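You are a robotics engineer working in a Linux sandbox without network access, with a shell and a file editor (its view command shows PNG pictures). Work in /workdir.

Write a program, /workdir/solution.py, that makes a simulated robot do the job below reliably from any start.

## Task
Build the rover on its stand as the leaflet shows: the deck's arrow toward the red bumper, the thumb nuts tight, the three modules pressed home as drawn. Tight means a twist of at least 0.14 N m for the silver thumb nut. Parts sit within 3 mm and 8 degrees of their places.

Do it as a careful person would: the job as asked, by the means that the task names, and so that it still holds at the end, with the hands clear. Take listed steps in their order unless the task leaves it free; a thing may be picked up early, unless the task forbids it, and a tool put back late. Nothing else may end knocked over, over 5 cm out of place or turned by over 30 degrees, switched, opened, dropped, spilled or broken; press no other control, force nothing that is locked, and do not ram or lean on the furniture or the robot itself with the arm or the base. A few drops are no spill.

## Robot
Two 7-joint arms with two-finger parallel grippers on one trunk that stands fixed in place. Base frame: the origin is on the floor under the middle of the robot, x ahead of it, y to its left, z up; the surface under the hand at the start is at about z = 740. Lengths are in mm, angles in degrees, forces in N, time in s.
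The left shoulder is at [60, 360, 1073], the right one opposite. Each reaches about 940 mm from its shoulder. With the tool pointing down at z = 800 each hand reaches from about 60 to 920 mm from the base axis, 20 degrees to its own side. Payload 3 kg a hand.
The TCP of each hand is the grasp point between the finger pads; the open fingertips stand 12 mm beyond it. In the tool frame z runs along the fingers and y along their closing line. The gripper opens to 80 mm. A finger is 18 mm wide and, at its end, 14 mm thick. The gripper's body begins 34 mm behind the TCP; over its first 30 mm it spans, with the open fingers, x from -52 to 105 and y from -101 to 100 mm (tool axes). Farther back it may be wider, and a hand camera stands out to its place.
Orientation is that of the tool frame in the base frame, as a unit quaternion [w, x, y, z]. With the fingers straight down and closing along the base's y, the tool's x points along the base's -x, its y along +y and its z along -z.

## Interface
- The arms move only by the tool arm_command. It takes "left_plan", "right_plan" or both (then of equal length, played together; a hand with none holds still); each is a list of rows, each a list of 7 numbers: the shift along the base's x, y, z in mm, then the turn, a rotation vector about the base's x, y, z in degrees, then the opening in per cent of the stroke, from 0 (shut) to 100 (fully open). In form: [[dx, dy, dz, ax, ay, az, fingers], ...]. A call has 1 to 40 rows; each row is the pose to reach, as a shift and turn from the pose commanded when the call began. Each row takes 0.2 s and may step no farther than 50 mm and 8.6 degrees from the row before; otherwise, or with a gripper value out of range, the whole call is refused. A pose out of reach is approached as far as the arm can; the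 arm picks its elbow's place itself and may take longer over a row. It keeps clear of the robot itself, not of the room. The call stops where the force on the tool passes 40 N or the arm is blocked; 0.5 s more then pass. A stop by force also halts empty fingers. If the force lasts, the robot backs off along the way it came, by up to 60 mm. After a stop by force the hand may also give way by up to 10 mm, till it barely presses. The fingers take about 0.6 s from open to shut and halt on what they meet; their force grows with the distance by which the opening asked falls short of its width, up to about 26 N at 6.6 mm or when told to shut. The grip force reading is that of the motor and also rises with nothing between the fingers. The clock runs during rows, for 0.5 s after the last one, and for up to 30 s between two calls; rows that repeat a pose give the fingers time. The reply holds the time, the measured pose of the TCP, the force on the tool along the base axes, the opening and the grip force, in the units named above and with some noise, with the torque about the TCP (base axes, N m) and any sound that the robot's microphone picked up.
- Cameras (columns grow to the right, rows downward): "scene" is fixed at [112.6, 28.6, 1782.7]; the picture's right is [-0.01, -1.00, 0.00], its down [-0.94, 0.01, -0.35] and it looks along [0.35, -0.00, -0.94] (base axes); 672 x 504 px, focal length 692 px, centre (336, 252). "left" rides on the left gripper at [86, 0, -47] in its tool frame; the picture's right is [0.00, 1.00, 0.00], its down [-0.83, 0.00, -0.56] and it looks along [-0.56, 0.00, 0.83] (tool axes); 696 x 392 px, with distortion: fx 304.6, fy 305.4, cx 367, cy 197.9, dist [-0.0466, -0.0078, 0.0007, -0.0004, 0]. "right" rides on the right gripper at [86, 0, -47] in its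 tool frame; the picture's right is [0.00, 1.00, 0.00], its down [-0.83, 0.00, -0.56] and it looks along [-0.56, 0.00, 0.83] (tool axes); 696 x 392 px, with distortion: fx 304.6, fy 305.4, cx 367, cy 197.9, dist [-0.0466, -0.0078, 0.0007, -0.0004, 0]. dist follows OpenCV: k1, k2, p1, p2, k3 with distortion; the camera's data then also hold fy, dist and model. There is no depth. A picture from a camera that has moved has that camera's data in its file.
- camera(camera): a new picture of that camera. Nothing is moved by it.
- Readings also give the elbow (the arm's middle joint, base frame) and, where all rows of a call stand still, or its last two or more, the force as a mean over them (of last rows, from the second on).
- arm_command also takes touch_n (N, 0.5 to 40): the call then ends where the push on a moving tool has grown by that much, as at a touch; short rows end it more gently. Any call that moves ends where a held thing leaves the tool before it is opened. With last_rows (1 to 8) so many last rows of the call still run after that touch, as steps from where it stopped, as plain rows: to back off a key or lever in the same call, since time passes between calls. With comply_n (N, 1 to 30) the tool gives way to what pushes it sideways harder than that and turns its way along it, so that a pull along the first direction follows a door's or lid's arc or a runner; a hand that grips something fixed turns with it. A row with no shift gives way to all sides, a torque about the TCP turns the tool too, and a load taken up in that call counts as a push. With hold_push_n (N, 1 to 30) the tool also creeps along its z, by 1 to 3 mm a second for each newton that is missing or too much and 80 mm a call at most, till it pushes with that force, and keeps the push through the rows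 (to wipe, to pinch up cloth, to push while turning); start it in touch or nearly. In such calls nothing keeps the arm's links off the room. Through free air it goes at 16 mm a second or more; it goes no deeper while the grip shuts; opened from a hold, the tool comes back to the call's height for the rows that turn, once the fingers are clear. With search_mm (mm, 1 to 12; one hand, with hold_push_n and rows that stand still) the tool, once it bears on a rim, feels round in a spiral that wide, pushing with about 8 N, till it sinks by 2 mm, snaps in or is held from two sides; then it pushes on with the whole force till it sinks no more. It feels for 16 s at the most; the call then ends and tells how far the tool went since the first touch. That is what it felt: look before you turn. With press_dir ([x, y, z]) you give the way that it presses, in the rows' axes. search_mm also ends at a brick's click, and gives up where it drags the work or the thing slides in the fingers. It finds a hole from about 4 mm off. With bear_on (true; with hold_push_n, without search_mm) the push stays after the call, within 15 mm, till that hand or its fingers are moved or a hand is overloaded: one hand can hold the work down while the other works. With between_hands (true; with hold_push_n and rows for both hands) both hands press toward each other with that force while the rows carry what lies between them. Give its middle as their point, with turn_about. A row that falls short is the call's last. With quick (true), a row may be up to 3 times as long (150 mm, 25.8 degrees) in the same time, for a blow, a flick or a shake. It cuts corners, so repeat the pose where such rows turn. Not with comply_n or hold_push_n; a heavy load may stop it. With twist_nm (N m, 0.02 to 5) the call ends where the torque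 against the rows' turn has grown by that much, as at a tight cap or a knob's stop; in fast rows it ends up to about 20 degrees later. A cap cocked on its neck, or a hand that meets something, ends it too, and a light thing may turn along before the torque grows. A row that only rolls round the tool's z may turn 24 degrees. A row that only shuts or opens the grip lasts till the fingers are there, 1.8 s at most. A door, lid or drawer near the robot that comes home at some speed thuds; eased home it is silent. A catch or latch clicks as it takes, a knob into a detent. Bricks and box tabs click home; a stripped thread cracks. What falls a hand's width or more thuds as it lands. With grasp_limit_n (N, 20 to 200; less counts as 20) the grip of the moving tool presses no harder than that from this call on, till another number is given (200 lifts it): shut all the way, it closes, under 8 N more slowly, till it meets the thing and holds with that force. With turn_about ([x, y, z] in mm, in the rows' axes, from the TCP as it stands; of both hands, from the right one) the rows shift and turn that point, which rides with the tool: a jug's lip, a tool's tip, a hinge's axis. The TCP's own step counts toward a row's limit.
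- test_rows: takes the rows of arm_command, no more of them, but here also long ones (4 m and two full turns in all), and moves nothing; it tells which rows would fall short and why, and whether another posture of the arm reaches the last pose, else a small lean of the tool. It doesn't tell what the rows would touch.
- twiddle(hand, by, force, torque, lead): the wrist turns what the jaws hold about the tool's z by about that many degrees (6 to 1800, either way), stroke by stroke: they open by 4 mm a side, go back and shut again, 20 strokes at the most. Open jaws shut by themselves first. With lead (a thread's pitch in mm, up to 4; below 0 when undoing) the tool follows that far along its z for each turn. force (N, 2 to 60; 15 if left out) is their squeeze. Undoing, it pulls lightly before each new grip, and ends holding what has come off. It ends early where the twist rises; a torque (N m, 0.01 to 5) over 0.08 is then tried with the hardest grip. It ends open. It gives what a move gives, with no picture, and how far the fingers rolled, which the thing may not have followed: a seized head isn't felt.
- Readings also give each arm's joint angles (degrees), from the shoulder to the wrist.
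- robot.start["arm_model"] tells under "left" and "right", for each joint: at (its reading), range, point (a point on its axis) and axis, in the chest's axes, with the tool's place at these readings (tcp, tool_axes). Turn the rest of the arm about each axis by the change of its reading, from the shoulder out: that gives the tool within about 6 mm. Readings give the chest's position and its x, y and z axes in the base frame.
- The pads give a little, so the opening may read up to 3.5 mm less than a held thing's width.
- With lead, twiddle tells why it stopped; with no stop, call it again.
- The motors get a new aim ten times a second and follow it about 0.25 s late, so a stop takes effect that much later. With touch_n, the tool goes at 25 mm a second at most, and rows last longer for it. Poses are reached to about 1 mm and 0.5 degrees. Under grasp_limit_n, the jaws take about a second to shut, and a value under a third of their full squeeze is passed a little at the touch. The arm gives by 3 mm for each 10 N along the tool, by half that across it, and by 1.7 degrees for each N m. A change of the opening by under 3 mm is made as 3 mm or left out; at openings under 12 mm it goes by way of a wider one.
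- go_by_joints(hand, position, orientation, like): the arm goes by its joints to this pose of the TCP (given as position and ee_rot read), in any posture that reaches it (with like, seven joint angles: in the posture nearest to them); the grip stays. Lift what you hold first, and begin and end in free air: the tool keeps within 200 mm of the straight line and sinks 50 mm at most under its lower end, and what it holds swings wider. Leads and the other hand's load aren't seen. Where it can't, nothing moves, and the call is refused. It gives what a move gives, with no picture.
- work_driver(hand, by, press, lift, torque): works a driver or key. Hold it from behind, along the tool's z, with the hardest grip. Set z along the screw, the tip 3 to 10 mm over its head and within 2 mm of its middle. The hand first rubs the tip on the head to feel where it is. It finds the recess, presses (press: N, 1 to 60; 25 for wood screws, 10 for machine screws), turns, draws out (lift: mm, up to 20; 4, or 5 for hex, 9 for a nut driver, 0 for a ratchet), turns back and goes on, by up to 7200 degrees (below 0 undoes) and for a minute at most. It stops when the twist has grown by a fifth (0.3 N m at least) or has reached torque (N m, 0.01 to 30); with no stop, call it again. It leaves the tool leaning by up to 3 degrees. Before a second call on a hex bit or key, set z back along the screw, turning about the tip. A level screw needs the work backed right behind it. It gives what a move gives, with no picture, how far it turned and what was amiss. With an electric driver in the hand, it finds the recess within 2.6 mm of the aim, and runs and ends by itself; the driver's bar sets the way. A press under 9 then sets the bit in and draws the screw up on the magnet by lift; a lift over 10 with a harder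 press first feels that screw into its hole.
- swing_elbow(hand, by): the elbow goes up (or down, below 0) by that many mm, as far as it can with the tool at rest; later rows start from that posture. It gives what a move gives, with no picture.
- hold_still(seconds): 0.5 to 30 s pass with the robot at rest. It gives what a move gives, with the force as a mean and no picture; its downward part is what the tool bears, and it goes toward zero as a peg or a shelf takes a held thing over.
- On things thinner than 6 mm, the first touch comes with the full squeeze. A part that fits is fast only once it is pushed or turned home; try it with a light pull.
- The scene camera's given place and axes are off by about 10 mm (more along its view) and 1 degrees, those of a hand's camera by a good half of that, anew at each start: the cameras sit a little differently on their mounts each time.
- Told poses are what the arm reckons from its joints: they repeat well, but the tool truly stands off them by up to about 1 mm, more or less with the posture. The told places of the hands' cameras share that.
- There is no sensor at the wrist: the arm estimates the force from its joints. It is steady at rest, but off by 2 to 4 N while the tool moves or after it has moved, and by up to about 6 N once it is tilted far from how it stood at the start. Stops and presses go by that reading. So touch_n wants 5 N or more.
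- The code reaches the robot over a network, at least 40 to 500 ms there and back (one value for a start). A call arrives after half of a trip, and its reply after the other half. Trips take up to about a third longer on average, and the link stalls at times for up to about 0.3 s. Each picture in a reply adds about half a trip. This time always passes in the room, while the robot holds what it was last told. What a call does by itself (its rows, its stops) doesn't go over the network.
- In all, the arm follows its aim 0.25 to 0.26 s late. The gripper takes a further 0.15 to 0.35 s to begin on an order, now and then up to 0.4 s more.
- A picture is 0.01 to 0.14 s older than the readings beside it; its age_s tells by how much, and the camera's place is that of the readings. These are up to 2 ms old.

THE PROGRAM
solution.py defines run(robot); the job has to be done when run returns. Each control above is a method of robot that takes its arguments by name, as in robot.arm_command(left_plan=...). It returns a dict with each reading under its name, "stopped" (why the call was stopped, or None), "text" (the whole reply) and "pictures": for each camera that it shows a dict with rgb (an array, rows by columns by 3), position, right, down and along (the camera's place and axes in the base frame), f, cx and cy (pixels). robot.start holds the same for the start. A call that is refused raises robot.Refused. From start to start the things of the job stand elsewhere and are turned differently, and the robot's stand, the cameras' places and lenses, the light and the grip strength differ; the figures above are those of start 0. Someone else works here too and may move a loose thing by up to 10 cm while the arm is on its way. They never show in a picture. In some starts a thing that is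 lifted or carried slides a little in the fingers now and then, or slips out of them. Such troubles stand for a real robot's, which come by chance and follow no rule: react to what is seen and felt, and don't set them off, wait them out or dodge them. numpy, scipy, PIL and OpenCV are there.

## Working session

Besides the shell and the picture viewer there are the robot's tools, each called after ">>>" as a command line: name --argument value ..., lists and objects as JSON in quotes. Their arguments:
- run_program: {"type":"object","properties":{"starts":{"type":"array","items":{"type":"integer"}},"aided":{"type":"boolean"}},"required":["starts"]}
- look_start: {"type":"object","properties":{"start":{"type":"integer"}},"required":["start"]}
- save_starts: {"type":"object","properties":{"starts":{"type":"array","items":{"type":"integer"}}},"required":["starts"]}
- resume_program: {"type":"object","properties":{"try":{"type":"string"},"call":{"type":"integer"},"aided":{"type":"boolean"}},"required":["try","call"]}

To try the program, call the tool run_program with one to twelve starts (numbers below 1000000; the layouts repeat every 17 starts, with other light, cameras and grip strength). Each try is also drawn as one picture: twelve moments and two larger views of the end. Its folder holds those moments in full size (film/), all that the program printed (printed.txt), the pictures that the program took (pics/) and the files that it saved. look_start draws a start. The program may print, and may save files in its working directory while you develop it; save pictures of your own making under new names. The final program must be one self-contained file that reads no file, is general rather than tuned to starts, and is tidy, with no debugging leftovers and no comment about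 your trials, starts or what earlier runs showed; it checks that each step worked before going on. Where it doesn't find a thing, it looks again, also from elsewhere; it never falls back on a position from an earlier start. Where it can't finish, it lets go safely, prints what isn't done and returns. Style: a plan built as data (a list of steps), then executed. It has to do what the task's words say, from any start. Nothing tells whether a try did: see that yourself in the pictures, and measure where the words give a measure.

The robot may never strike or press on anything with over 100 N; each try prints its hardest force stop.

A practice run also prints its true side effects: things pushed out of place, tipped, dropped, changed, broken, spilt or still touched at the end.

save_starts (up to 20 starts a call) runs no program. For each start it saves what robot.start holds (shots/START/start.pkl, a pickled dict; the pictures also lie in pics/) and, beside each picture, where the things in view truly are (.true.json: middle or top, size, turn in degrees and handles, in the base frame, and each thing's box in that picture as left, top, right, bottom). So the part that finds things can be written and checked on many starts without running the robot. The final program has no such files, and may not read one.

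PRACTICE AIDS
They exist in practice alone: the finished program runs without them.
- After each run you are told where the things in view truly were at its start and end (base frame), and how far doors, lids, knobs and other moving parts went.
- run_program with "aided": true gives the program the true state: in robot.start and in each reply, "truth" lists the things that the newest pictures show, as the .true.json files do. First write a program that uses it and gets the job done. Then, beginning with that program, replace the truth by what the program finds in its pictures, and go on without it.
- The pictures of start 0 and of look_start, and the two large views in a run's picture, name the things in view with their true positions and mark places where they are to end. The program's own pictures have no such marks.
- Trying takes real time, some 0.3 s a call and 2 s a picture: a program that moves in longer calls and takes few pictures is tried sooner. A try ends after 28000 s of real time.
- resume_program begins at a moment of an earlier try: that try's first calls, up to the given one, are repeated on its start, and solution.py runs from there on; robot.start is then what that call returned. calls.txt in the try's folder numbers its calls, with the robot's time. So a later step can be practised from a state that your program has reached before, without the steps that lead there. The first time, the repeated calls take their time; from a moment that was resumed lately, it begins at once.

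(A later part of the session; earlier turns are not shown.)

```bash
cd /workdir && wc -l dev/src/*.py && ls dev runs && cat dev/src/a_geom.py
```

```text
  260 dev/src/a_geom.py
  143 dev/src/b_kit.py
  186 dev/src/c_view.py
   57 dev/src/d_fit.py
  245 dev/src/e_find.py
  152 dev/src/f_arm.py
  139 dev/src/g_plan.py
 1182 total
dev:
cache
cal0.py
cal_l.pkl
cal_r.pkl
fitdev.py
geo.py
lib.py
m1.py
m2.py
m3.py
sheet.py
show.py
src
t_cal.py
t_find.py
t_kit.py
t_ortho.py
t_plan.py
t_spots.py
truth.pkl
x_base.py
x_survey.py

runs:
002_start1
003_start0
004_start0
006_start0
007_start1
007_start17
007_start2
007_start3
007_start4
007_start5
007_start6
007_start7
007_start8
008_start10
008_start11
008_start12
008_start13
008_start14
008_start15
008_start16
008_start9
"""Builds the rover kit on its stand with two arms and their hand cameras.

Lengths are in mm and angles in degrees; a pose is a 4 x 4 matrix.
"""
import itertools
from collections import namedtuple
from functools import cached_property

import cv2
import numpy as np
from scipy import ndimage
from scipy.optimize import least_squares
from scipy.spatial.transform import Rotation

# ---------------------------------------------------------------- geometry

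X, Y, Z = np.eye(3)


def unit(v):
    v = np.asarray(v, float)
    return v / np.maximum(np.linalg.norm(v, axis=-1, keepdims=True), 1e-9)


def length(v):
    return np.linalg.norm(v, axis=-1)


def ramp(value, zero, one):
    return np.clip((value - zero) / (one - zero), 0, 1)


def angle(a, b):
    return np.degrees(np.arccos(np.clip(np.sum(unit(a) * unit(b), -1), -1, 1)))


def turn(vector):
    return Rotation.from_rotvec(vector, degrees=True).as_matrix()


def turn_vector(matrix):
    return Rotation.from_matrix(matrix).as_rotvec(degrees=True)


def turn_onto(a, b):
    """The shortest turn that takes direction a to direction b."""
    axis = np.cross(a, b)
    if length(axis) < 1e-6:
        axis = np.cross(a, X if abs(a[0]) < 0.9 else Y)
    return turn(unit(axis) * angle(a, b))


def pose(at=(0, 0, 0), axes=np.eye(3)):
    matrix = np.zeros(np.broadcast_shapes(np.shape(at)[:-1], np.shape(axes)[:-2]) + (4, 4))
    matrix[..., :3, :3], matrix[..., :3, 3], matrix[..., 3, 3] = axes, at, 1
    return matrix


def nudge(six):
    return pose(six[:3], turn(six[3:]))


def inverse(p):
    return pose(-p[:3, 3] @ p[:3, :3], p[:3, :3].T)


def moved(p, shift):
    return pose(p[..., :3, 3] + shift, p[..., :3, :3])


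def outward(p, points):
    return np.asarray(points, float) @ p[:3, :3].T + p[:3, 3]


def carried(poses, points):
    """The same points under each of many poses."""
    return points @ poses[:, :3, :3].swapaxes(1, 2) + poses[:, None, :3, 3]


def inward(p, points):
    return (np.asarray(points, float) - p[:3, 3]) @ p[:3, :3]


def difference(a, b):
    """The shift and turn, in the outer axes, that take pose a to pose b."""
    swing = turn_vector(b[..., :3, :3] @ a[..., :3, :3].swapaxes(-1, -2))
    return np.concatenate([b[..., :3, 3] - a[..., :3, 3], swing], -1)


def stepped(p, six):
    return pose(p[..., :3, 3] + six[..., :3], turn(six[..., 3:]) @ p[..., :3, :3])


def apart(a, b):
    six = difference(a, b)
    return length(six[..., :3]), length(six[..., 3:])


def directions(count):
    """Evenly spread unit vectors."""
    k = np.arange(count) + 0.5
    z, around = 1 - 2 * k / count, np.pi * (1 + 5 ** 0.5) * k
    return np.c_[np.sqrt(1 - z * z) * np.cos(around), np.sqrt(1 - z * z) * np.sin(around), z]


# ---------------------------------------------------------------- shapes

PALE, WHITE, METAL, DARK, BLUE, YELLOW, GREEN, RED, ORANGE, MIXED = range(10)
COLOURS = np.array([(150, 150, 145), (190, 190, 190), (160, 160, 160), (30, 30, 30), (25, 40, 150),
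                    (190, 165, 15), (25, 130, 45), (170, 30, 20), (215, 130, 15), (80, 50, 50)], float)
Solid = namedtuple("Solid", "paint centre half axis")


def box(paint, size, at):
    return Solid(paint, np.array(at, float), np.array(size, float) / 2, -1)


def rod(paint, diameter, long, at, axis=2):
    half = np.full(3, diameter / 2)
    half[axis] = long / 2
    return Solid(paint, np.array(at, float), half, axis)


def walls(paint, inner, thick, high, at):
    """Four walls round a rectangle; at is the middle of their foot."""
    (wide, deep), centre = inner, np.add(at, (0, 0, high / 2))
    return ([box(paint, (thick, deep + 2 * thick, high), centre + s * X * (wide + thick) / 2) for s in (-1, 1)]
            + [box(paint, (wide, thick, high), centre + s * Y * (deep + thick) / 2) for s in (-1, 1)])


def spaced(half, step):
    count = max(1, int(round(2 * half / step)))
    return (2 * np.arange(count) + 1) / count - 1


def ring(solid, step):
    """Unit vectors round a rod, and the tangents there."""
    count = max(12, int(2 * np.pi * solid.half[solid.axis - 1] / step))
    a = 2 * np.pi * np.arange(count)[:, None] / count
    u, v = np.eye(3)[solid.axis - 2], np.eye(3)[solid.axis - 1]
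    return np.cos(a) * u + np.sin(a) * v, np.cos(a) * v - np.sin(a) * u


class Shape:
    """A rigid thing made of boxes and rods, with sample points on its edges and faces."""

    def __init__(self, solids, step=2.0):
        self.solids, self.step = solids, step
        self.paint, self.centre, self.half, self.axis = map(np.array, zip(*solids))
        self.low, self.high = (self.centre - self.half).min(0), (self.centre + self.half).max(0)
        self.middle, self.radius = (self.low + self.high) / 2, length(self.high - self.low) / 2

    def cast(self, origin, rays):
        """How far each unit ray goes till it meets the shape, and the paint there."""
        depth, paint = np.full(len(rays), np.inf), np.full(len(rays), PALE)
        offsets = origin - self.centre
        grazing = (offsets @ rays.T) ** 2 > np.sum(offsets ** 2 - self.half ** 2, 1)[:, None]
        for index in np.flatnonzero(grazing.any(1)):
            solid, o, near = self.solids[index], offsets[index, :, None], np.flatnonzero(grazing[index])
            d = rays[near].T.copy()
            d[abs(d) < 1e-9] = 1e-9
            enter, leave = -o / d - solid.half[:, None] / abs(d), -o / d + solid.half[:, None] / abs(d)
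            if solid.axis >= 0:
                flat = np.arange(3) != solid.axis
                a, b = np.sum(d[flat] ** 2, 0), np.sum(o[flat] * d[flat], 0)
                square = b * b - a * (np.sum(o[flat] ** 2) - solid.half[solid.axis - 1] ** 2)
                root = np.sign(square) * np.sqrt(abs(square))
                enter[flat], leave[flat] = (-b - root) / a, (-b + root) / a
            enter, leave = enter.max(0), leave.min(0)
            hit = (enter < leave) & (leave > 0) & (enter < depth[near])
            depth[near[hit]], paint[near[hit]] = enter[hit], solid.paint
        return depth, paint

    def distance(self, points):
        """Signed distance of points from the surface."""
        best = np.full(len(points), np.inf)
        for solid in self.solids:
            p = points - solid.centre
            if solid.axis < 0:
                q = abs(p) - solid.half
            else:
                k = solid.axis
                q = np.c_[np.hypot(p[:, k - 1], p[:, k - 2]) - solid.half[k - 1], abs(p[:, k]) - solid.half[k]]
            best = np.minimum(best, length(np.maximum(q, 0)) + np.minimum(q.max(1), 0))
        return best

    @cached_property
    def wires(self):
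        """Points, tangents, normals (only on a rod's flank, which is an edge where seen grazing), solids."""
        rows = []
        for i, solid in enumerate(self.solids):
            found = []
            if solid.axis < 0:
                for k, s, t in itertools.product(range(3), (-1, 1), (-1, 1)):
                    along, u, v = np.eye(3)[k], np.eye(3)[k - 1], np.eye(3)[k - 2]
                    if solid.half[k] > 0.9:
                        found += [(a * along + s * u + t * v, along, 0 * X) for a in spaced(solid.half[k], self.step)]
            else:
                along = np.eye(3)[solid.axis]
                for s in (-1, 1):
                    found += [(r + s * along, t, 0 * X) for r, t in zip(*ring(solid, self.step))]
                if solid.half[solid.axis] > 0.9:
                    flank = ring(solid, solid.half[solid.axis - 1] * 0.17)[0]
                    found += [(r + a * along, along, r) for r in flank for a in spaced(solid.half[solid.axis], self.step)]
            rows += [(solid.centre + u * solid.half, t, n, i) for u, t, n in found]
        return [np.array(column) for column in zip(*rows)]

    @cached_property
    def edges(self):
        bare = self.distance(self.wires[0]) > -0.01
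        return [column[bare] for column in self.wires]

    @cached_property
    def rims(self):
        """For each solid, points whose hull it is."""
        points, _, normals, index = self.wires
        return [points[(index == i) & ~normals.any(1)] for i in range(len(self.solids))]

    def faces(self, step):
        """Points, normals, areas and paints on the bare surface."""
        rows = []
        for solid in self.solids:
            for k, s in itertools.product(range(3) if solid.axis < 0 else [solid.axis], (-1, 1)):
                normal, u, v = s * np.eye(3)[k], np.eye(3)[k - 1], np.eye(3)[k - 2]
                us, vs = spaced(solid.half[k - 1], step), spaced(solid.half[k - 2], step)
                area = 4 * solid.half[k - 1] * solid.half[k - 2] / len(us) / len(vs)
                rows += [(solid.centre + (normal + a * u + b * v) * solid.half, normal, area, solid.paint)
                         for a in us for b in vs if solid.axis < 0 or a * a + b * b < 1]
            if solid.axis >= 0:
                k = solid.axis
                around, along = ring(solid, step)[0], spaced(solid.half[k], step)
                area = 4 * np.pi * solid.half[k - 1] * solid.half[k] / len(around) / len(along)
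                rows += [(solid.centre + (r + a * np.eye(3)[k]) * solid.half, r, area, solid.paint)
                         for r in around for a in along]
        points, normals, areas, paints = map(np.array, zip(*rows))
        bare = self.distance(points + 0.02 * normals) > 0
        return points[bare], normals[bare], areas[bare], paints[bare]


def cast(bodies, eye, rays):
    """The nearest hits of rays on several bodies, each a shape with its pose."""
    depth, paint = np.full(len(rays), np.inf), np.full(len(rays), PALE)
    for shape, where in bodies:
        far, colour = shape.cast(inward(where, eye), rays @ where[:3, :3])
        depth, paint = np.minimum(far, depth), np.where(far < depth, colour, paint)
    return depth, paint


def outline(shape, where, eye, others=(), wanted=True):
    """The edge points that show from an eye: their numbers, the ways across them, and the paints on both sides."""
    points, tangents, normals, _ = shape.edges
    rays = unit(points - inward(where, eye))
    index = np.flatnonzero(wanted & (abs(np.sum(rays * normals, 1)) < 0.088) & (abs(np.sum(rays * tangents, 1)) < 0.95))
    across = unit(np.cross(rays[index], tangents[index])) @ where[:3, :3].T
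    sights = outward(where, points[index]) - eye
    beside = unit(np.concatenate([sights + shift * across for shift in (0, -0.35, 0.35)]))
    depth, paint = (column.reshape(3, -1) for column in cast([(shape, where), *others], eye, beside))
    shown = depth[0] > length(sights) - 0.8 - 4 * length(normals[index])
    shown &= (paint[1] != paint[2]) | (paint[1] == WHITE) | (paint[1] == METAL)
    return index[shown], across[shown], paint[1:].T[shown]
```

```bash
cd /workdir && cat dev/src/b_kit.py dev/src/c_view.py
```

```text
# ---------------------------------------------------------------- the kit
# The kit's frame lies on the table under the middle of the chassis: x toward the bumper, z up.

TABLE_HEIGHT = 740
MAT_TOP, PLATE_TOP, DECK_TOP, STUD_TOP = 8, 42, 69, 81
CORNERS = [(-1, 1), (1, 1), (-1, -1), (1, -1)]
STUDS = [(40 * a, 36 * b) for a, b in CORNERS]
POCKETS = [(84 * a, 26 * b) for a, b in CORNERS]
BLOCKS = [(x, y) for x in (-280, -190) for y in (17.5, -92.5)]
HOLDERS = [(222, -95, 32), (285, -95, 47), (342, -95, 21.6)]
DECK_ON_RAILS = (255, 20, 23)

TABLE, MAT = box(PALE, (1220, 700, 30), (50, 137, -15)), box(PALE, (780, 280, MAT_TOP), (0, -55, MAT_TOP / 2))
BENCH = Shape([TABLE, MAT], step=6)
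LEAFLET = Shape([box(MIXED, (490, 330, 6), (0, 0, 0))], step=10)
CHASSIS = Shape(
    [box(PALE, (232, 92, 3), (0, 0, 40.5)), box(RED, (10, 79, 9), (120, 0, PLATE_TOP))]
    + [wall for x, y in POCKETS for wall in walls(DARK, (41.1, 35.1), 2, 6.2, (x, y, PLATE_TOP))]
    + walls(DARK, (37.1, 71.1), 2, 6.2, (0, 0, PLATE_TOP))
    + [rod(METAL, 4.5, 38, (x, y, PLATE_TOP + 19)) for x, y in STUDS], step=3)
BOARD = Shape(
    [box(DARK, (130, 70, 31), (0, 0, 23.5)), box(YELLOW, (85, 14, 0.1), (328, -183, MAT_TOP))]
    + [box(DARK, (35.8, 29.8, 22), (x, y, MAT_TOP + 11)) for x, y in BLOCKS]
    + [rod(DARK, 4.2, 6, (10 + 45 * k, -100, MAT_TOP + 3)) for k in range(4)]
    + [wall for x, y, long in HOLDERS for wall in walls(DARK, (6.2, long - 6), 3, 10, (x, y, MAT_TOP))], step=3)
FIXTURES = Shape(CHASSIS.solids + BOARD.solids, step=3)

DRIVE = Shape([box(BLUE, (40, 34, 20), (0, 0, -0.7)), box(MIXED, (30, 16, 0.1), (0, -2, 9.3)),
               rod(DARK, 59.2, 9.6, (0, 28, 0), 1), rod(YELLOW, 49.2, 10, (0, 28, 0), 1)])
BATTERY = Shape([box(GREEN, (36, 70, 19), (0, 0, 0))] + [box(WHITE, (14.1, 60.2, 0.1), (x, 0, 9.5)) for x in (-8, 8)])
SPACER = Shape([rod(WHITE, 12.1, 23.8, (0, 0, 0)), rod(DARK, 5.4, 23.9, (0, 0, 0))], step=1.2)
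NUT = Shape([rod(METAL, 21.4, 9, (0, 0, 1.5)), rod(METAL, 12.5, 3, (0, 0, -4.5)), rod(DARK, 5.4, 12.1, (0, 0, 0))],
            step=1.5)
DECK = Shape([box(ORANGE, (199.4, 85.6, 3), (0, 0, -1.5)), box(DARK, (19.5, 21.5, 29.6), (0, 0, 14.8)),
              box(DARK, (9, 18.6, 39), (0, 0, 19.5)), box(DARK, (9, 44, 9), (78, 0, 4.5)),
              box(DARK, (9, 28.8, 9), (-78, 0, 4.5))] + [rod(MIXED, 6, 0.1, (x, y, 0)) for x, y in STUDS], step=3)
DRIVER = Shape([box(RED, (34, 40, 0.1), (0, 0, 0)), box(PALE, (34, 40, 1.5), (0, 0, -0.8)),
                box(RED, (34, 40, 0.1), (0, 0, -1.6)), box(DARK, (5.5, 25, 8), (0, 0, -5.6)),
                box(DARK, (15.6, 15.6, 9), (0, 3.1, 4.5))] + [rod(METAL, 6, 6.8, (x, -9, 3.4)) for x in (-12.5, 12.5)])
CONTROLLER = Shape([box(DARK, (21, 51, 1.3), (0, 0, -0.65)), box(DARK, (5.5, 40.4, 8), (0, 0, -5.3)),
                    box(METAL, (7.6, 5.6, 2.6), (0, 25.1, 1.3)), box(METAL, (3.8, 3, 0.8), (4, -9.2, 0.4)),
                    box(METAL, (13, 2.2, 0.1), (0, -14.2, 0)), box(METAL, (16, 3, 0.1), (0, 23.8, 0))]
                   + [box(METAL, (3.6, 4.3, 1.2), (x, 13.8, 0.6)) for x in (-4.1, 4.1)]
                   + [box(METAL, (2.4, 50, 0.6), (x, 0, 0.3)) for x in (-9.3, 9.3)], step=1.5)
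SONAR = Shape([box(WHITE, (12, 46, 22), (0, 0, 0)), box(DARK, (5.5, 14.6, 8), (0, 0, -15))]
              + [rod(METAL, 16, 6, (9, y, 0), 0) for y in (-13, 13)]
              + [rod(DARK, 13.4, 0.1, (12, y, 0), 0) for y in (-13, 13)])

STROKE, FINGERTIP = 80, 12.5
FINGER = Shape([box(DARK, (wide, thick, front - back), (0, thick / 2, (front + back) / 2)) for wide, thick, back, front
                in ((18, 14, -5.5, FINGERTIP), (20, 18, -12, -5.5), (21, 22, -18, -12), (21, 26, -34, -18))])
PALM = Shape([box(WHITE, (40, 202, 30), (0, 0, -49)), box(WHITE, (62, 204, 42), (0, 0, -85)),
              box(WHITE, (26, 30, 38), (-40, 0, -63)), box(DARK, (37, 44, 34), (88.5, 0, -66)),
              box(DARK, (56, 30, 30), (54, 0, -83)), rod(WHITE, 120, 130, (0, 0, -171))])


def finger_poses(opening):
    """Where the two fingers are in the tool frame."""
    return [pose(opening / 2 * Y), pose(-opening / 2 * Y, turn(180 * Z))]


# Two opposite faces that the jaws can hold: their middle, the size of the box that they bound, the axis
# across them, and how much less this grip is liked than the best one.
Grip = namedtuple("Grip", "centre size axis cost", defaults=[0])
Grasps = namedtuple("Grasps", "tools widths costs")


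class Kind:
    """A sort of part: how it looks, where jaws hold it, which ways up it can rest, and which turns leave it alike."""

    def __init__(self, name, count, shape, grips, rests, alike=(0 * Z,)):
        self.name, self.count, self.shape, self.grips = name, count, shape, grips
        self.rests, self.alike = unit(rests), pose(axes=turn(np.array(alike)))
        self.skin = np.concatenate(shape.rims)
        self.corners = self.skin[np.unique(np.argmax(self.skin @ directions(80).T, 0))]

    @cached_property
    def sketches(self):
        """For each direction of sight: edge points, their tangents, face points, their paints, and both weights."""
        shape, rows = self.shape, []
        points, normals, areas, colours = shape.faces(shape.step)
        for sight in SIGHTS:
            eye = shape.middle + 200 * sight
            shown = outline(shape, np.eye(4), eye)[0]
            drawn = length(np.cross(shape.edges[1][shown], sight))
            bare = shape.cast(eye, unit(points - eye))[0] > length(points - eye) - 0.05
            telling = bare * areas * abs(normals @ sight) * np.where(colours > METAL, 1, 0.12)
            e, f = (np.searchsorted(np.cumsum(w), (np.arange(48) + 0.5) / 48 * w.sum()) for w in (drawn, telling))
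            rows.append((shape.edges[0][shown[e]].T, shape.edges[1][shown[e]].T, points[f].T, colours[f],
                         drawn.sum(), telling.sum()))
        edges, tangents, faces, colours, drawn, telling = map(np.array, zip(*rows))
        return *map(np.float32, (edges, tangents, faces)), colours, drawn / drawn.mean(), telling / telling.mean()

    @cached_property
    def grasps(self):
        """Tool poses in the part's frame at which the pads hold it well and nothing else of the hand meets it."""
        found = []
        for grip in self.grips:
            across, half = np.eye(3)[grip.axis], np.array(grip.size) / 2 * (np.arange(3) != grip.axis)
            face = np.array(list(itertools.product(*(h * spaced(h, 1.5) for h in half))))
            width, step = grip.size[grip.axis], np.clip(half.max() / 4, 2, 4)
            shifts = step * np.array([(a, 0, b) for a in range(-5, 6) for b in range(-7, 2)])
            for way, degrees in itertools.product((across, -across), np.arange(0, 360, 7.5)):
                along = turn(degrees * across) @ np.roll(across, 1)
                axes = np.c_[np.cross(way, along), way, along]
                pads = face @ axes - shifts[:, None]
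                depth = np.minimum(9 - abs(pads[..., 0]), np.minimum(FINGERTIP - 1 - pads[..., 2], pads[..., 2] + 7))
                hold = np.minimum(ramp(depth, 0, 3).sum(1) / np.sum(length(face) < 7.5), 1)
                kept, hold = shifts[hold > 0.4], hold[hold > 0.4]
                skin = (self.skin[::2] - grip.centre) @ axes - kept[:, None]
                beside = np.maximum(abs(skin[..., 0]) - 10, skin[..., 2] - FINGERTIP)
                room = np.minimum(np.where(abs(skin[..., 1]) > width / 2 + 0.3, beside, 9), skin[..., 2] + 33).min(1)
                lever = (self.shape.middle - grip.centre) @ axes - kept - 4 * Z
                costs = grip.cost + 2.5 * (1 - hold) ** 2 + 0.03 * abs(lever[:, 0]) + 0.01 * abs(lever[:, 2])
                found.append((pose(grip.centre + kept @ axes.T, axes)[room > 2], np.full(np.sum(room > 2), width),
                              (costs + ramp(room, 5, 1))[room > 2]))
        return Grasps(*(np.concatenate(column) for column in zip(*found)))


SIGHTS = directions(160)
ROUND = [a * Z for a in range(0, 360, 15)]
KINDS = {kind.name: kind for kind in [
    Kind("deck", 1, DECK, [Grip((0, 0, 18), (19.5, 21.5, 22), 1), Grip((0, 0, 18), (19.5, 21.5, 22), 0, 0.3)], [Z]),
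    Kind("wheel drive", 4, DRIVE,
         [Grip((0, 0, -0.7), (40, 34, 20), 0), Grip((0, 0, -0.7), (40, 34, 20), 2, 0.3)]
         + [Grip((x, 28, z), (14, 10, 14), 1, 1.0) for x, _, z in turn(np.outer(range(0, 360, 45), Y)) @ (21 * X)]
         + [Grip((0, 28, 0), (59.2, 10, 0), 0, 1.5), Grip((0, 28, 0), (0, 10, 59.2), 2, 1.5)],
         [(0, 0.44, 0.9), (0.97, 0.24, 0), (-0.97, 0.24, 0), Y, -Y, (0, 0.42, -0.91)]),
    Kind("battery", 1, BATTERY, [Grip((0, 0, 0), (36, 70, 19), 0), Grip((0, 0, 0), (36, 70, 19), 2, 0.3),
                                 Grip((0, 0, 0), (36, 70, 19), 1, 1)], [Z, X, -X, Y, -Y, -Z], [0 * Z, 180 * Z]),
    Kind("motor driver", 1, DRIVER, [Grip((0, 0, -0.8), (34, 40, 0), 0), Grip((0, 0, -0.8), (34, 40, 0), 1, 0.1),
                                     Grip((0, 3.1, 4.5), (15.6, 15.6, 9), 1, 0.6)],
         [Z, (0.5, 0, 0.87), (-0.5, 0, 0.87), -Z]),
    Kind("controller", 1, CONTROLLER, [Grip((0, 0, -0.6), (21, 51, 0), 0), Grip((0, 1.2, 0), (8, 53.4, 0), 1, 1.5)],
         [Z, (1, 0, 1), (-1, 0, 1), -Z]),
    Kind("range sensor", 1, SONAR, [Grip((0, 0, 0), (12, 46, 22), 1), Grip((3, 0, 0), (18, 16, 10), 0, 1)],
         [X, Y, -Y, -X, Z, -Z]),
    Kind("thumb nut", 4, NUT, [Grip((0, 0, 1.5), (0, 21.4, 9), 1), Grip((0, 0, 0), (9, 9, 12), 2, 0.5)], [Z, X, -Z], ROUND),
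    Kind("spacer", 4, SPACER, [Grip((0, 0, 0), (0, 12, 24), 1), Grip((0, 0, 0), (8, 8, 24), 2, 0.5)], [Z, X],
         ROUND + [turn(half / 2) @ (180 * X) for half in ROUND]),
]}


# ---------------------------------------------------------------- pictures

def sample(image, uv, smooth=cv2.INTER_LINEAR):
    """Values of an image at a table of pixel places."""
    return cv2.remap(image, uv.astype(np.float32), None, smooth, borderMode=cv2.BORDER_REPLICATE)


def nearest(maps, uv, layers=0):
    """Values of a map, or of a stack of maps, at the nearest pixels."""
    high, wide = maps.shape[-2:]
    cols, rows = np.clip(uv[..., 0] + 0.5, 0, wide - 1).astype(int), np.clip(uv[..., 1] + 0.5, 0, high - 1).astype(int)
    return maps.ravel()[(layers * high + rows) * wide + cols]


def blur(image, sigma):
    return cv2.GaussianBlur(np.asarray(image, np.float32), (0, 0), sigma)


def grow(image, radius):
    return cv2.dilate(image, cv2.getStructuringElement(cv2.MORPH_ELLIPSE, (2 * radius + 1,) * 2))


def paints(image):
    """For each paint, how well each pixel of a balanced picture agrees with it, from 0 to 1."""
    hue, colour, bright = cv2.split(cv2.cvtColor(np.asarray(image, np.float32), cv2.COLOR_RGB2HSV))

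    def tint(middle, wide, least):
        near = ramp(abs((hue - middle + 180) % 360 - 180), wide + 4, wide - 4)
        return near * ramp(colour, least, least + 0.15) * ramp(colour * bright, 80 * least, 140 * least)

    maps = {BLUE: tint(238, 28, 0.2), YELLOW: tint(56, 13, 0.5), GREEN: tint(135, 35, 0.25),
            RED: tint(358, 20, 0.3), ORANGE: tint(31, 12, 0.4)}
    plain = 1 - np.max(list(maps.values()), axis=0)
    maps[DARK] = ramp(bright, 105, 60) * plain
    maps[PALE] = maps[WHITE] = maps[METAL] = ramp(bright, 50, 95) * plain
    maps[MIXED] = 1 - np.maximum(maps[BLUE], 0.7 * maps[PALE])
    return np.array([maps[k] for k in sorted(maps)], np.float32)


def slopes(image):
    """The structure tensor of a colour picture: its trace, and its direction as a complex number."""
    across, down = (cv2.Sobel(image, cv2.CV_32F, a, 1 - a, scale=1 / 8) for a in (1, 0))
    return np.mean(across ** 2 + down ** 2, 2), np.mean((across + 1j * down) ** 2, 2)


def camera_pose(picture):
    axes = Rotation.from_matrix(np.c_[picture["right"], picture["down"], picture["along"]])
    return pose(picture["position"], axes.as_matrix())


class View:
    """A picture of a hand camera, with the poses of the camera and of the tool."""

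    def __init__(self, picture, mount, opening):
        self.rgb, self.opening = picture["rgb"], opening
        self.size = np.array(self.rgb.shape[1::-1])
        self.focal = np.array([picture["f"], picture.get("fy", picture["f"])])
        self.principal = np.array([picture["cx"], picture["cy"]])
        self.dist = np.array(picture.get("dist", np.zeros(5)), float)
        self.pose = self.told = camera_pose(picture)
        self.tool = self.told_tool = self.told @ inverse(mount)
        pixels = self.rgb[::4, ::4].reshape(-1, 3) + 1.0
        pale = (pixels.min(1) > 0.55 * pixels.max(1)) & (pixels.max(1) > 0.5 * np.percentile(pixels.max(1), 80))
        self.gain = np.float32(COLOURS[PALE, 0] / np.median(pixels[pale] if pale.any() else pixels, axis=0))

    def placed(self, frame, correction):
        """Gives the poses in another frame, the camera's with its calibration."""
        self.pose, self.tool = inverse(frame) @ self.told @ correction, inverse(frame) @ self.told_tool
        self.__dict__.pop("fingers", None)
        return self

    @property
    def eye(self):
        return self.pose[:3, 3]

    @property
    def balanced(self):
        """The picture scaled so that its pale parts are a middling grey."""
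        return self.rgb * self.gain

    def project(self, points):
        c = inward(self.pose, points)
        depth = np.maximum(c[..., 2], 1)
        x, y = c[..., 0] / depth, c[..., 1] / depth
        k1, k2, p1, p2, k3 = self.dist
        r2 = np.minimum(x * x + y * y, 3.2)
        gain = 1 + r2 * (k1 + r2 * (k2 + r2 * k3)) + np.clip(2 * p1 * y + 2 * p2 * x, -0.1, 0.1)
        return np.stack([x * gain + p2 * r2, y * gain + p1 * r2], -1) * self.focal + self.principal

    def rays(self, uv):
        """Unit rays of pixels, in the camera's axes."""
        matrix = np.r_[np.c_[np.diag(self.focal), self.principal], [Z]]
        flat = cv2.undistortPointsIter(np.array(uv, float).reshape(-1, 1, 2), matrix, self.dist, None, None,
                                       (cv2.TERM_CRITERIA_COUNT, 20, 0)).reshape(-1, 2)
        return unit(np.c_[flat, np.ones(len(flat))])

    def cover(self, bodies, margin):
        """A mask of the pixels that show these bodies, each a shape with its pose."""
        mask = np.zeros(self.rgb.shape[:2], np.uint8)
        for shape, where in bodies:
            for rim in shape.rims:
                points = outward(where, rim)
                points = points[inward(self.pose, points)[:, 2] > 15]
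                if len(points):
                    cv2.fillConvexPoly(mask, cv2.convexHull(np.rint(self.project(points)).astype(np.int32)), 1)
        return grow(mask, margin)

    @cached_property
    def fingers(self):
        return self.cover([(FINGER, self.tool @ finger) for finger in finger_poses(self.opening)], 4)

    @cached_property
    def busy(self):
        """At half size: how much each pixel is coloured, or amid corners and curves."""
        image = blur(self.balanced, 0.7)
        power, direction = slopes(image)
        corners = blur(power, 3) - np.hypot(blur(direction.real, 3), blur(direction.imag, 3))
        coloured = paints(image[::2, ::2])[[BLUE, YELLOW, GREEN, RED]].max(0)
        return np.float16(np.maximum(ramp(np.sqrt(abs(corners[::2, ::2])), 1.5, 6), coloured))

    def shows(self, uv):
        return ((uv > 5) & (uv < self.size - 6)).all(-1) & (nearest(self.fingers, uv) == 0)


def locate_kit(views):
    """The kit's rough pose, by sliding its pattern of colours over a map of the table, and how well it fits."""
    cell, reach = 4, 460
    xs, ys = np.arange(100 - reach, 950 + reach, cell), np.arange(-600 - reach, 600 + reach, cell)
    grid = np.stack([*np.meshgrid(xs, ys, indexing="ij"), np.zeros((len(xs), len(ys)))], -1)
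    tops = [(p + at, n, a, c) for shape, at in ((FIXTURES, 0), (DECK, DECK_ON_RAILS)) for p, n, a, c in [shape.faces(3)]]
    points, normals, areas, colours = (np.concatenate(column) for column in zip(*tops))
    layers = []
    for paint, low, high in ((ORANGE, 20, 25), (RED, 40, 50), (DARK, 45, 50), (DARK, 15, 31)):
        chosen = (colours == paint) & (normals[:, 2] > 0.5) & (points[:, 2] > low) & (points[:, 2] < high)
        total, count = 0, 1e-3
        for view in views:
            uv = view.project(grid + Z * (TABLE_HEIGHT + points[chosen, 2].mean()))
            shown = view.shows(uv)
            total, count = total + shown * nearest(paints(blur(view.balanced, 0.7)), uv, paint), count + shown
        contrast = blur(total / count, 1.2) - blur(total / count, 16 if paint == ORANGE else 6)
        layers.append((contrast, points[chosen], areas[chosen] / areas[chosen].sum()))
    bins = [np.arange(-reach, reach + 2 * cell, cell) - cell / 2] * 2
    best = (-np.inf, None)
    for yaw in range(-180, 180, 3):
        axes, score = turn(yaw * Z), 0
        for contrast, spots, weights in layers:
            pattern = np.histogram2d(*(spots @ axes.T)[:, :2].T, bins, weights=weights)[0]
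            score = score + cv2.matchTemplate(contrast, pattern.astype(np.float32), cv2.TM_CCORR)
        i, j = np.unravel_index(score.argmax(), score.shape)
        if score[i, j] > best[0]:
            best = (score[i, j], pose((xs[i] + reach, ys[j] + reach, TABLE_HEIGHT), axes))
    return best[1], best[0]


def calibrate(views):
    """How one hand's camera sits on its mount, from features that its pictures share, and where those features are."""
    sift = cv2.SIFT_create(900, contrastThreshold=0.02, enable_precise_upscale=True)
    features = [sift.detectAndCompute(cv2.cvtColor(view.rgb, cv2.COLOR_RGB2GRAY), None) for view in views]
    pairs = np.array([(i, j, best.queryIdx, *keys[best.queryIdx].pt, *others[best.trainIdx].pt)
                      for (i, (keys, marks)), (j, (others, theirs)) in itertools.combinations(enumerate(features), 2)
                      if len(keys) > 1 and len(others) > 1
                      for best, second in cv2.BFMatcher().knnMatch(marks, theirs, k=2)
                      if best.distance < 0.75 * second.distance])
    pairs = pairs[length(pairs[:, 3:5] - pairs[:, 5:]) > 3]
    told = np.array([view.told for view in views])
    ends = [(pairs[:, k].astype(int), views[0].rays(pairs[:, 3 + 2 * k:5 + 2 * k])) for k in (0, 1)]

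    def sightlines(six):
        poses = told @ nudge(six)
        return [(poses[index, :3, 3], np.einsum("nij,nj->ni", poses[index, :3, :3], rays)) for index, rays in ends]

    def misses(six):
        (start, a), (end, b) = sightlines(six)
        first, second = np.cross(end - start, a), np.cross(end - start, b)
        return views[0].focal[0] * np.sum(first * b, 1) / np.hypot(length(first), length(second) + 1e-6)

    six = np.zeros(6)
    for scale in (3, 1, 0.4):
        six = least_squares(misses, six, loss="cauchy", f_scale=scale).x
    (start, a), (end, b) = sightlines(six)
    normal = np.cross(a, b)
    depth = np.sum(np.cross(end - start, b) * normal, 1) / (np.sum(normal ** 2, 1) + 1e-9)
    sound = (abs(misses(six)) < 1) & (length(normal) > 0.15) & (depth > 60) & (depth < 600)
    return nudge(six), (start + a * depth[:, None])[sound]
```

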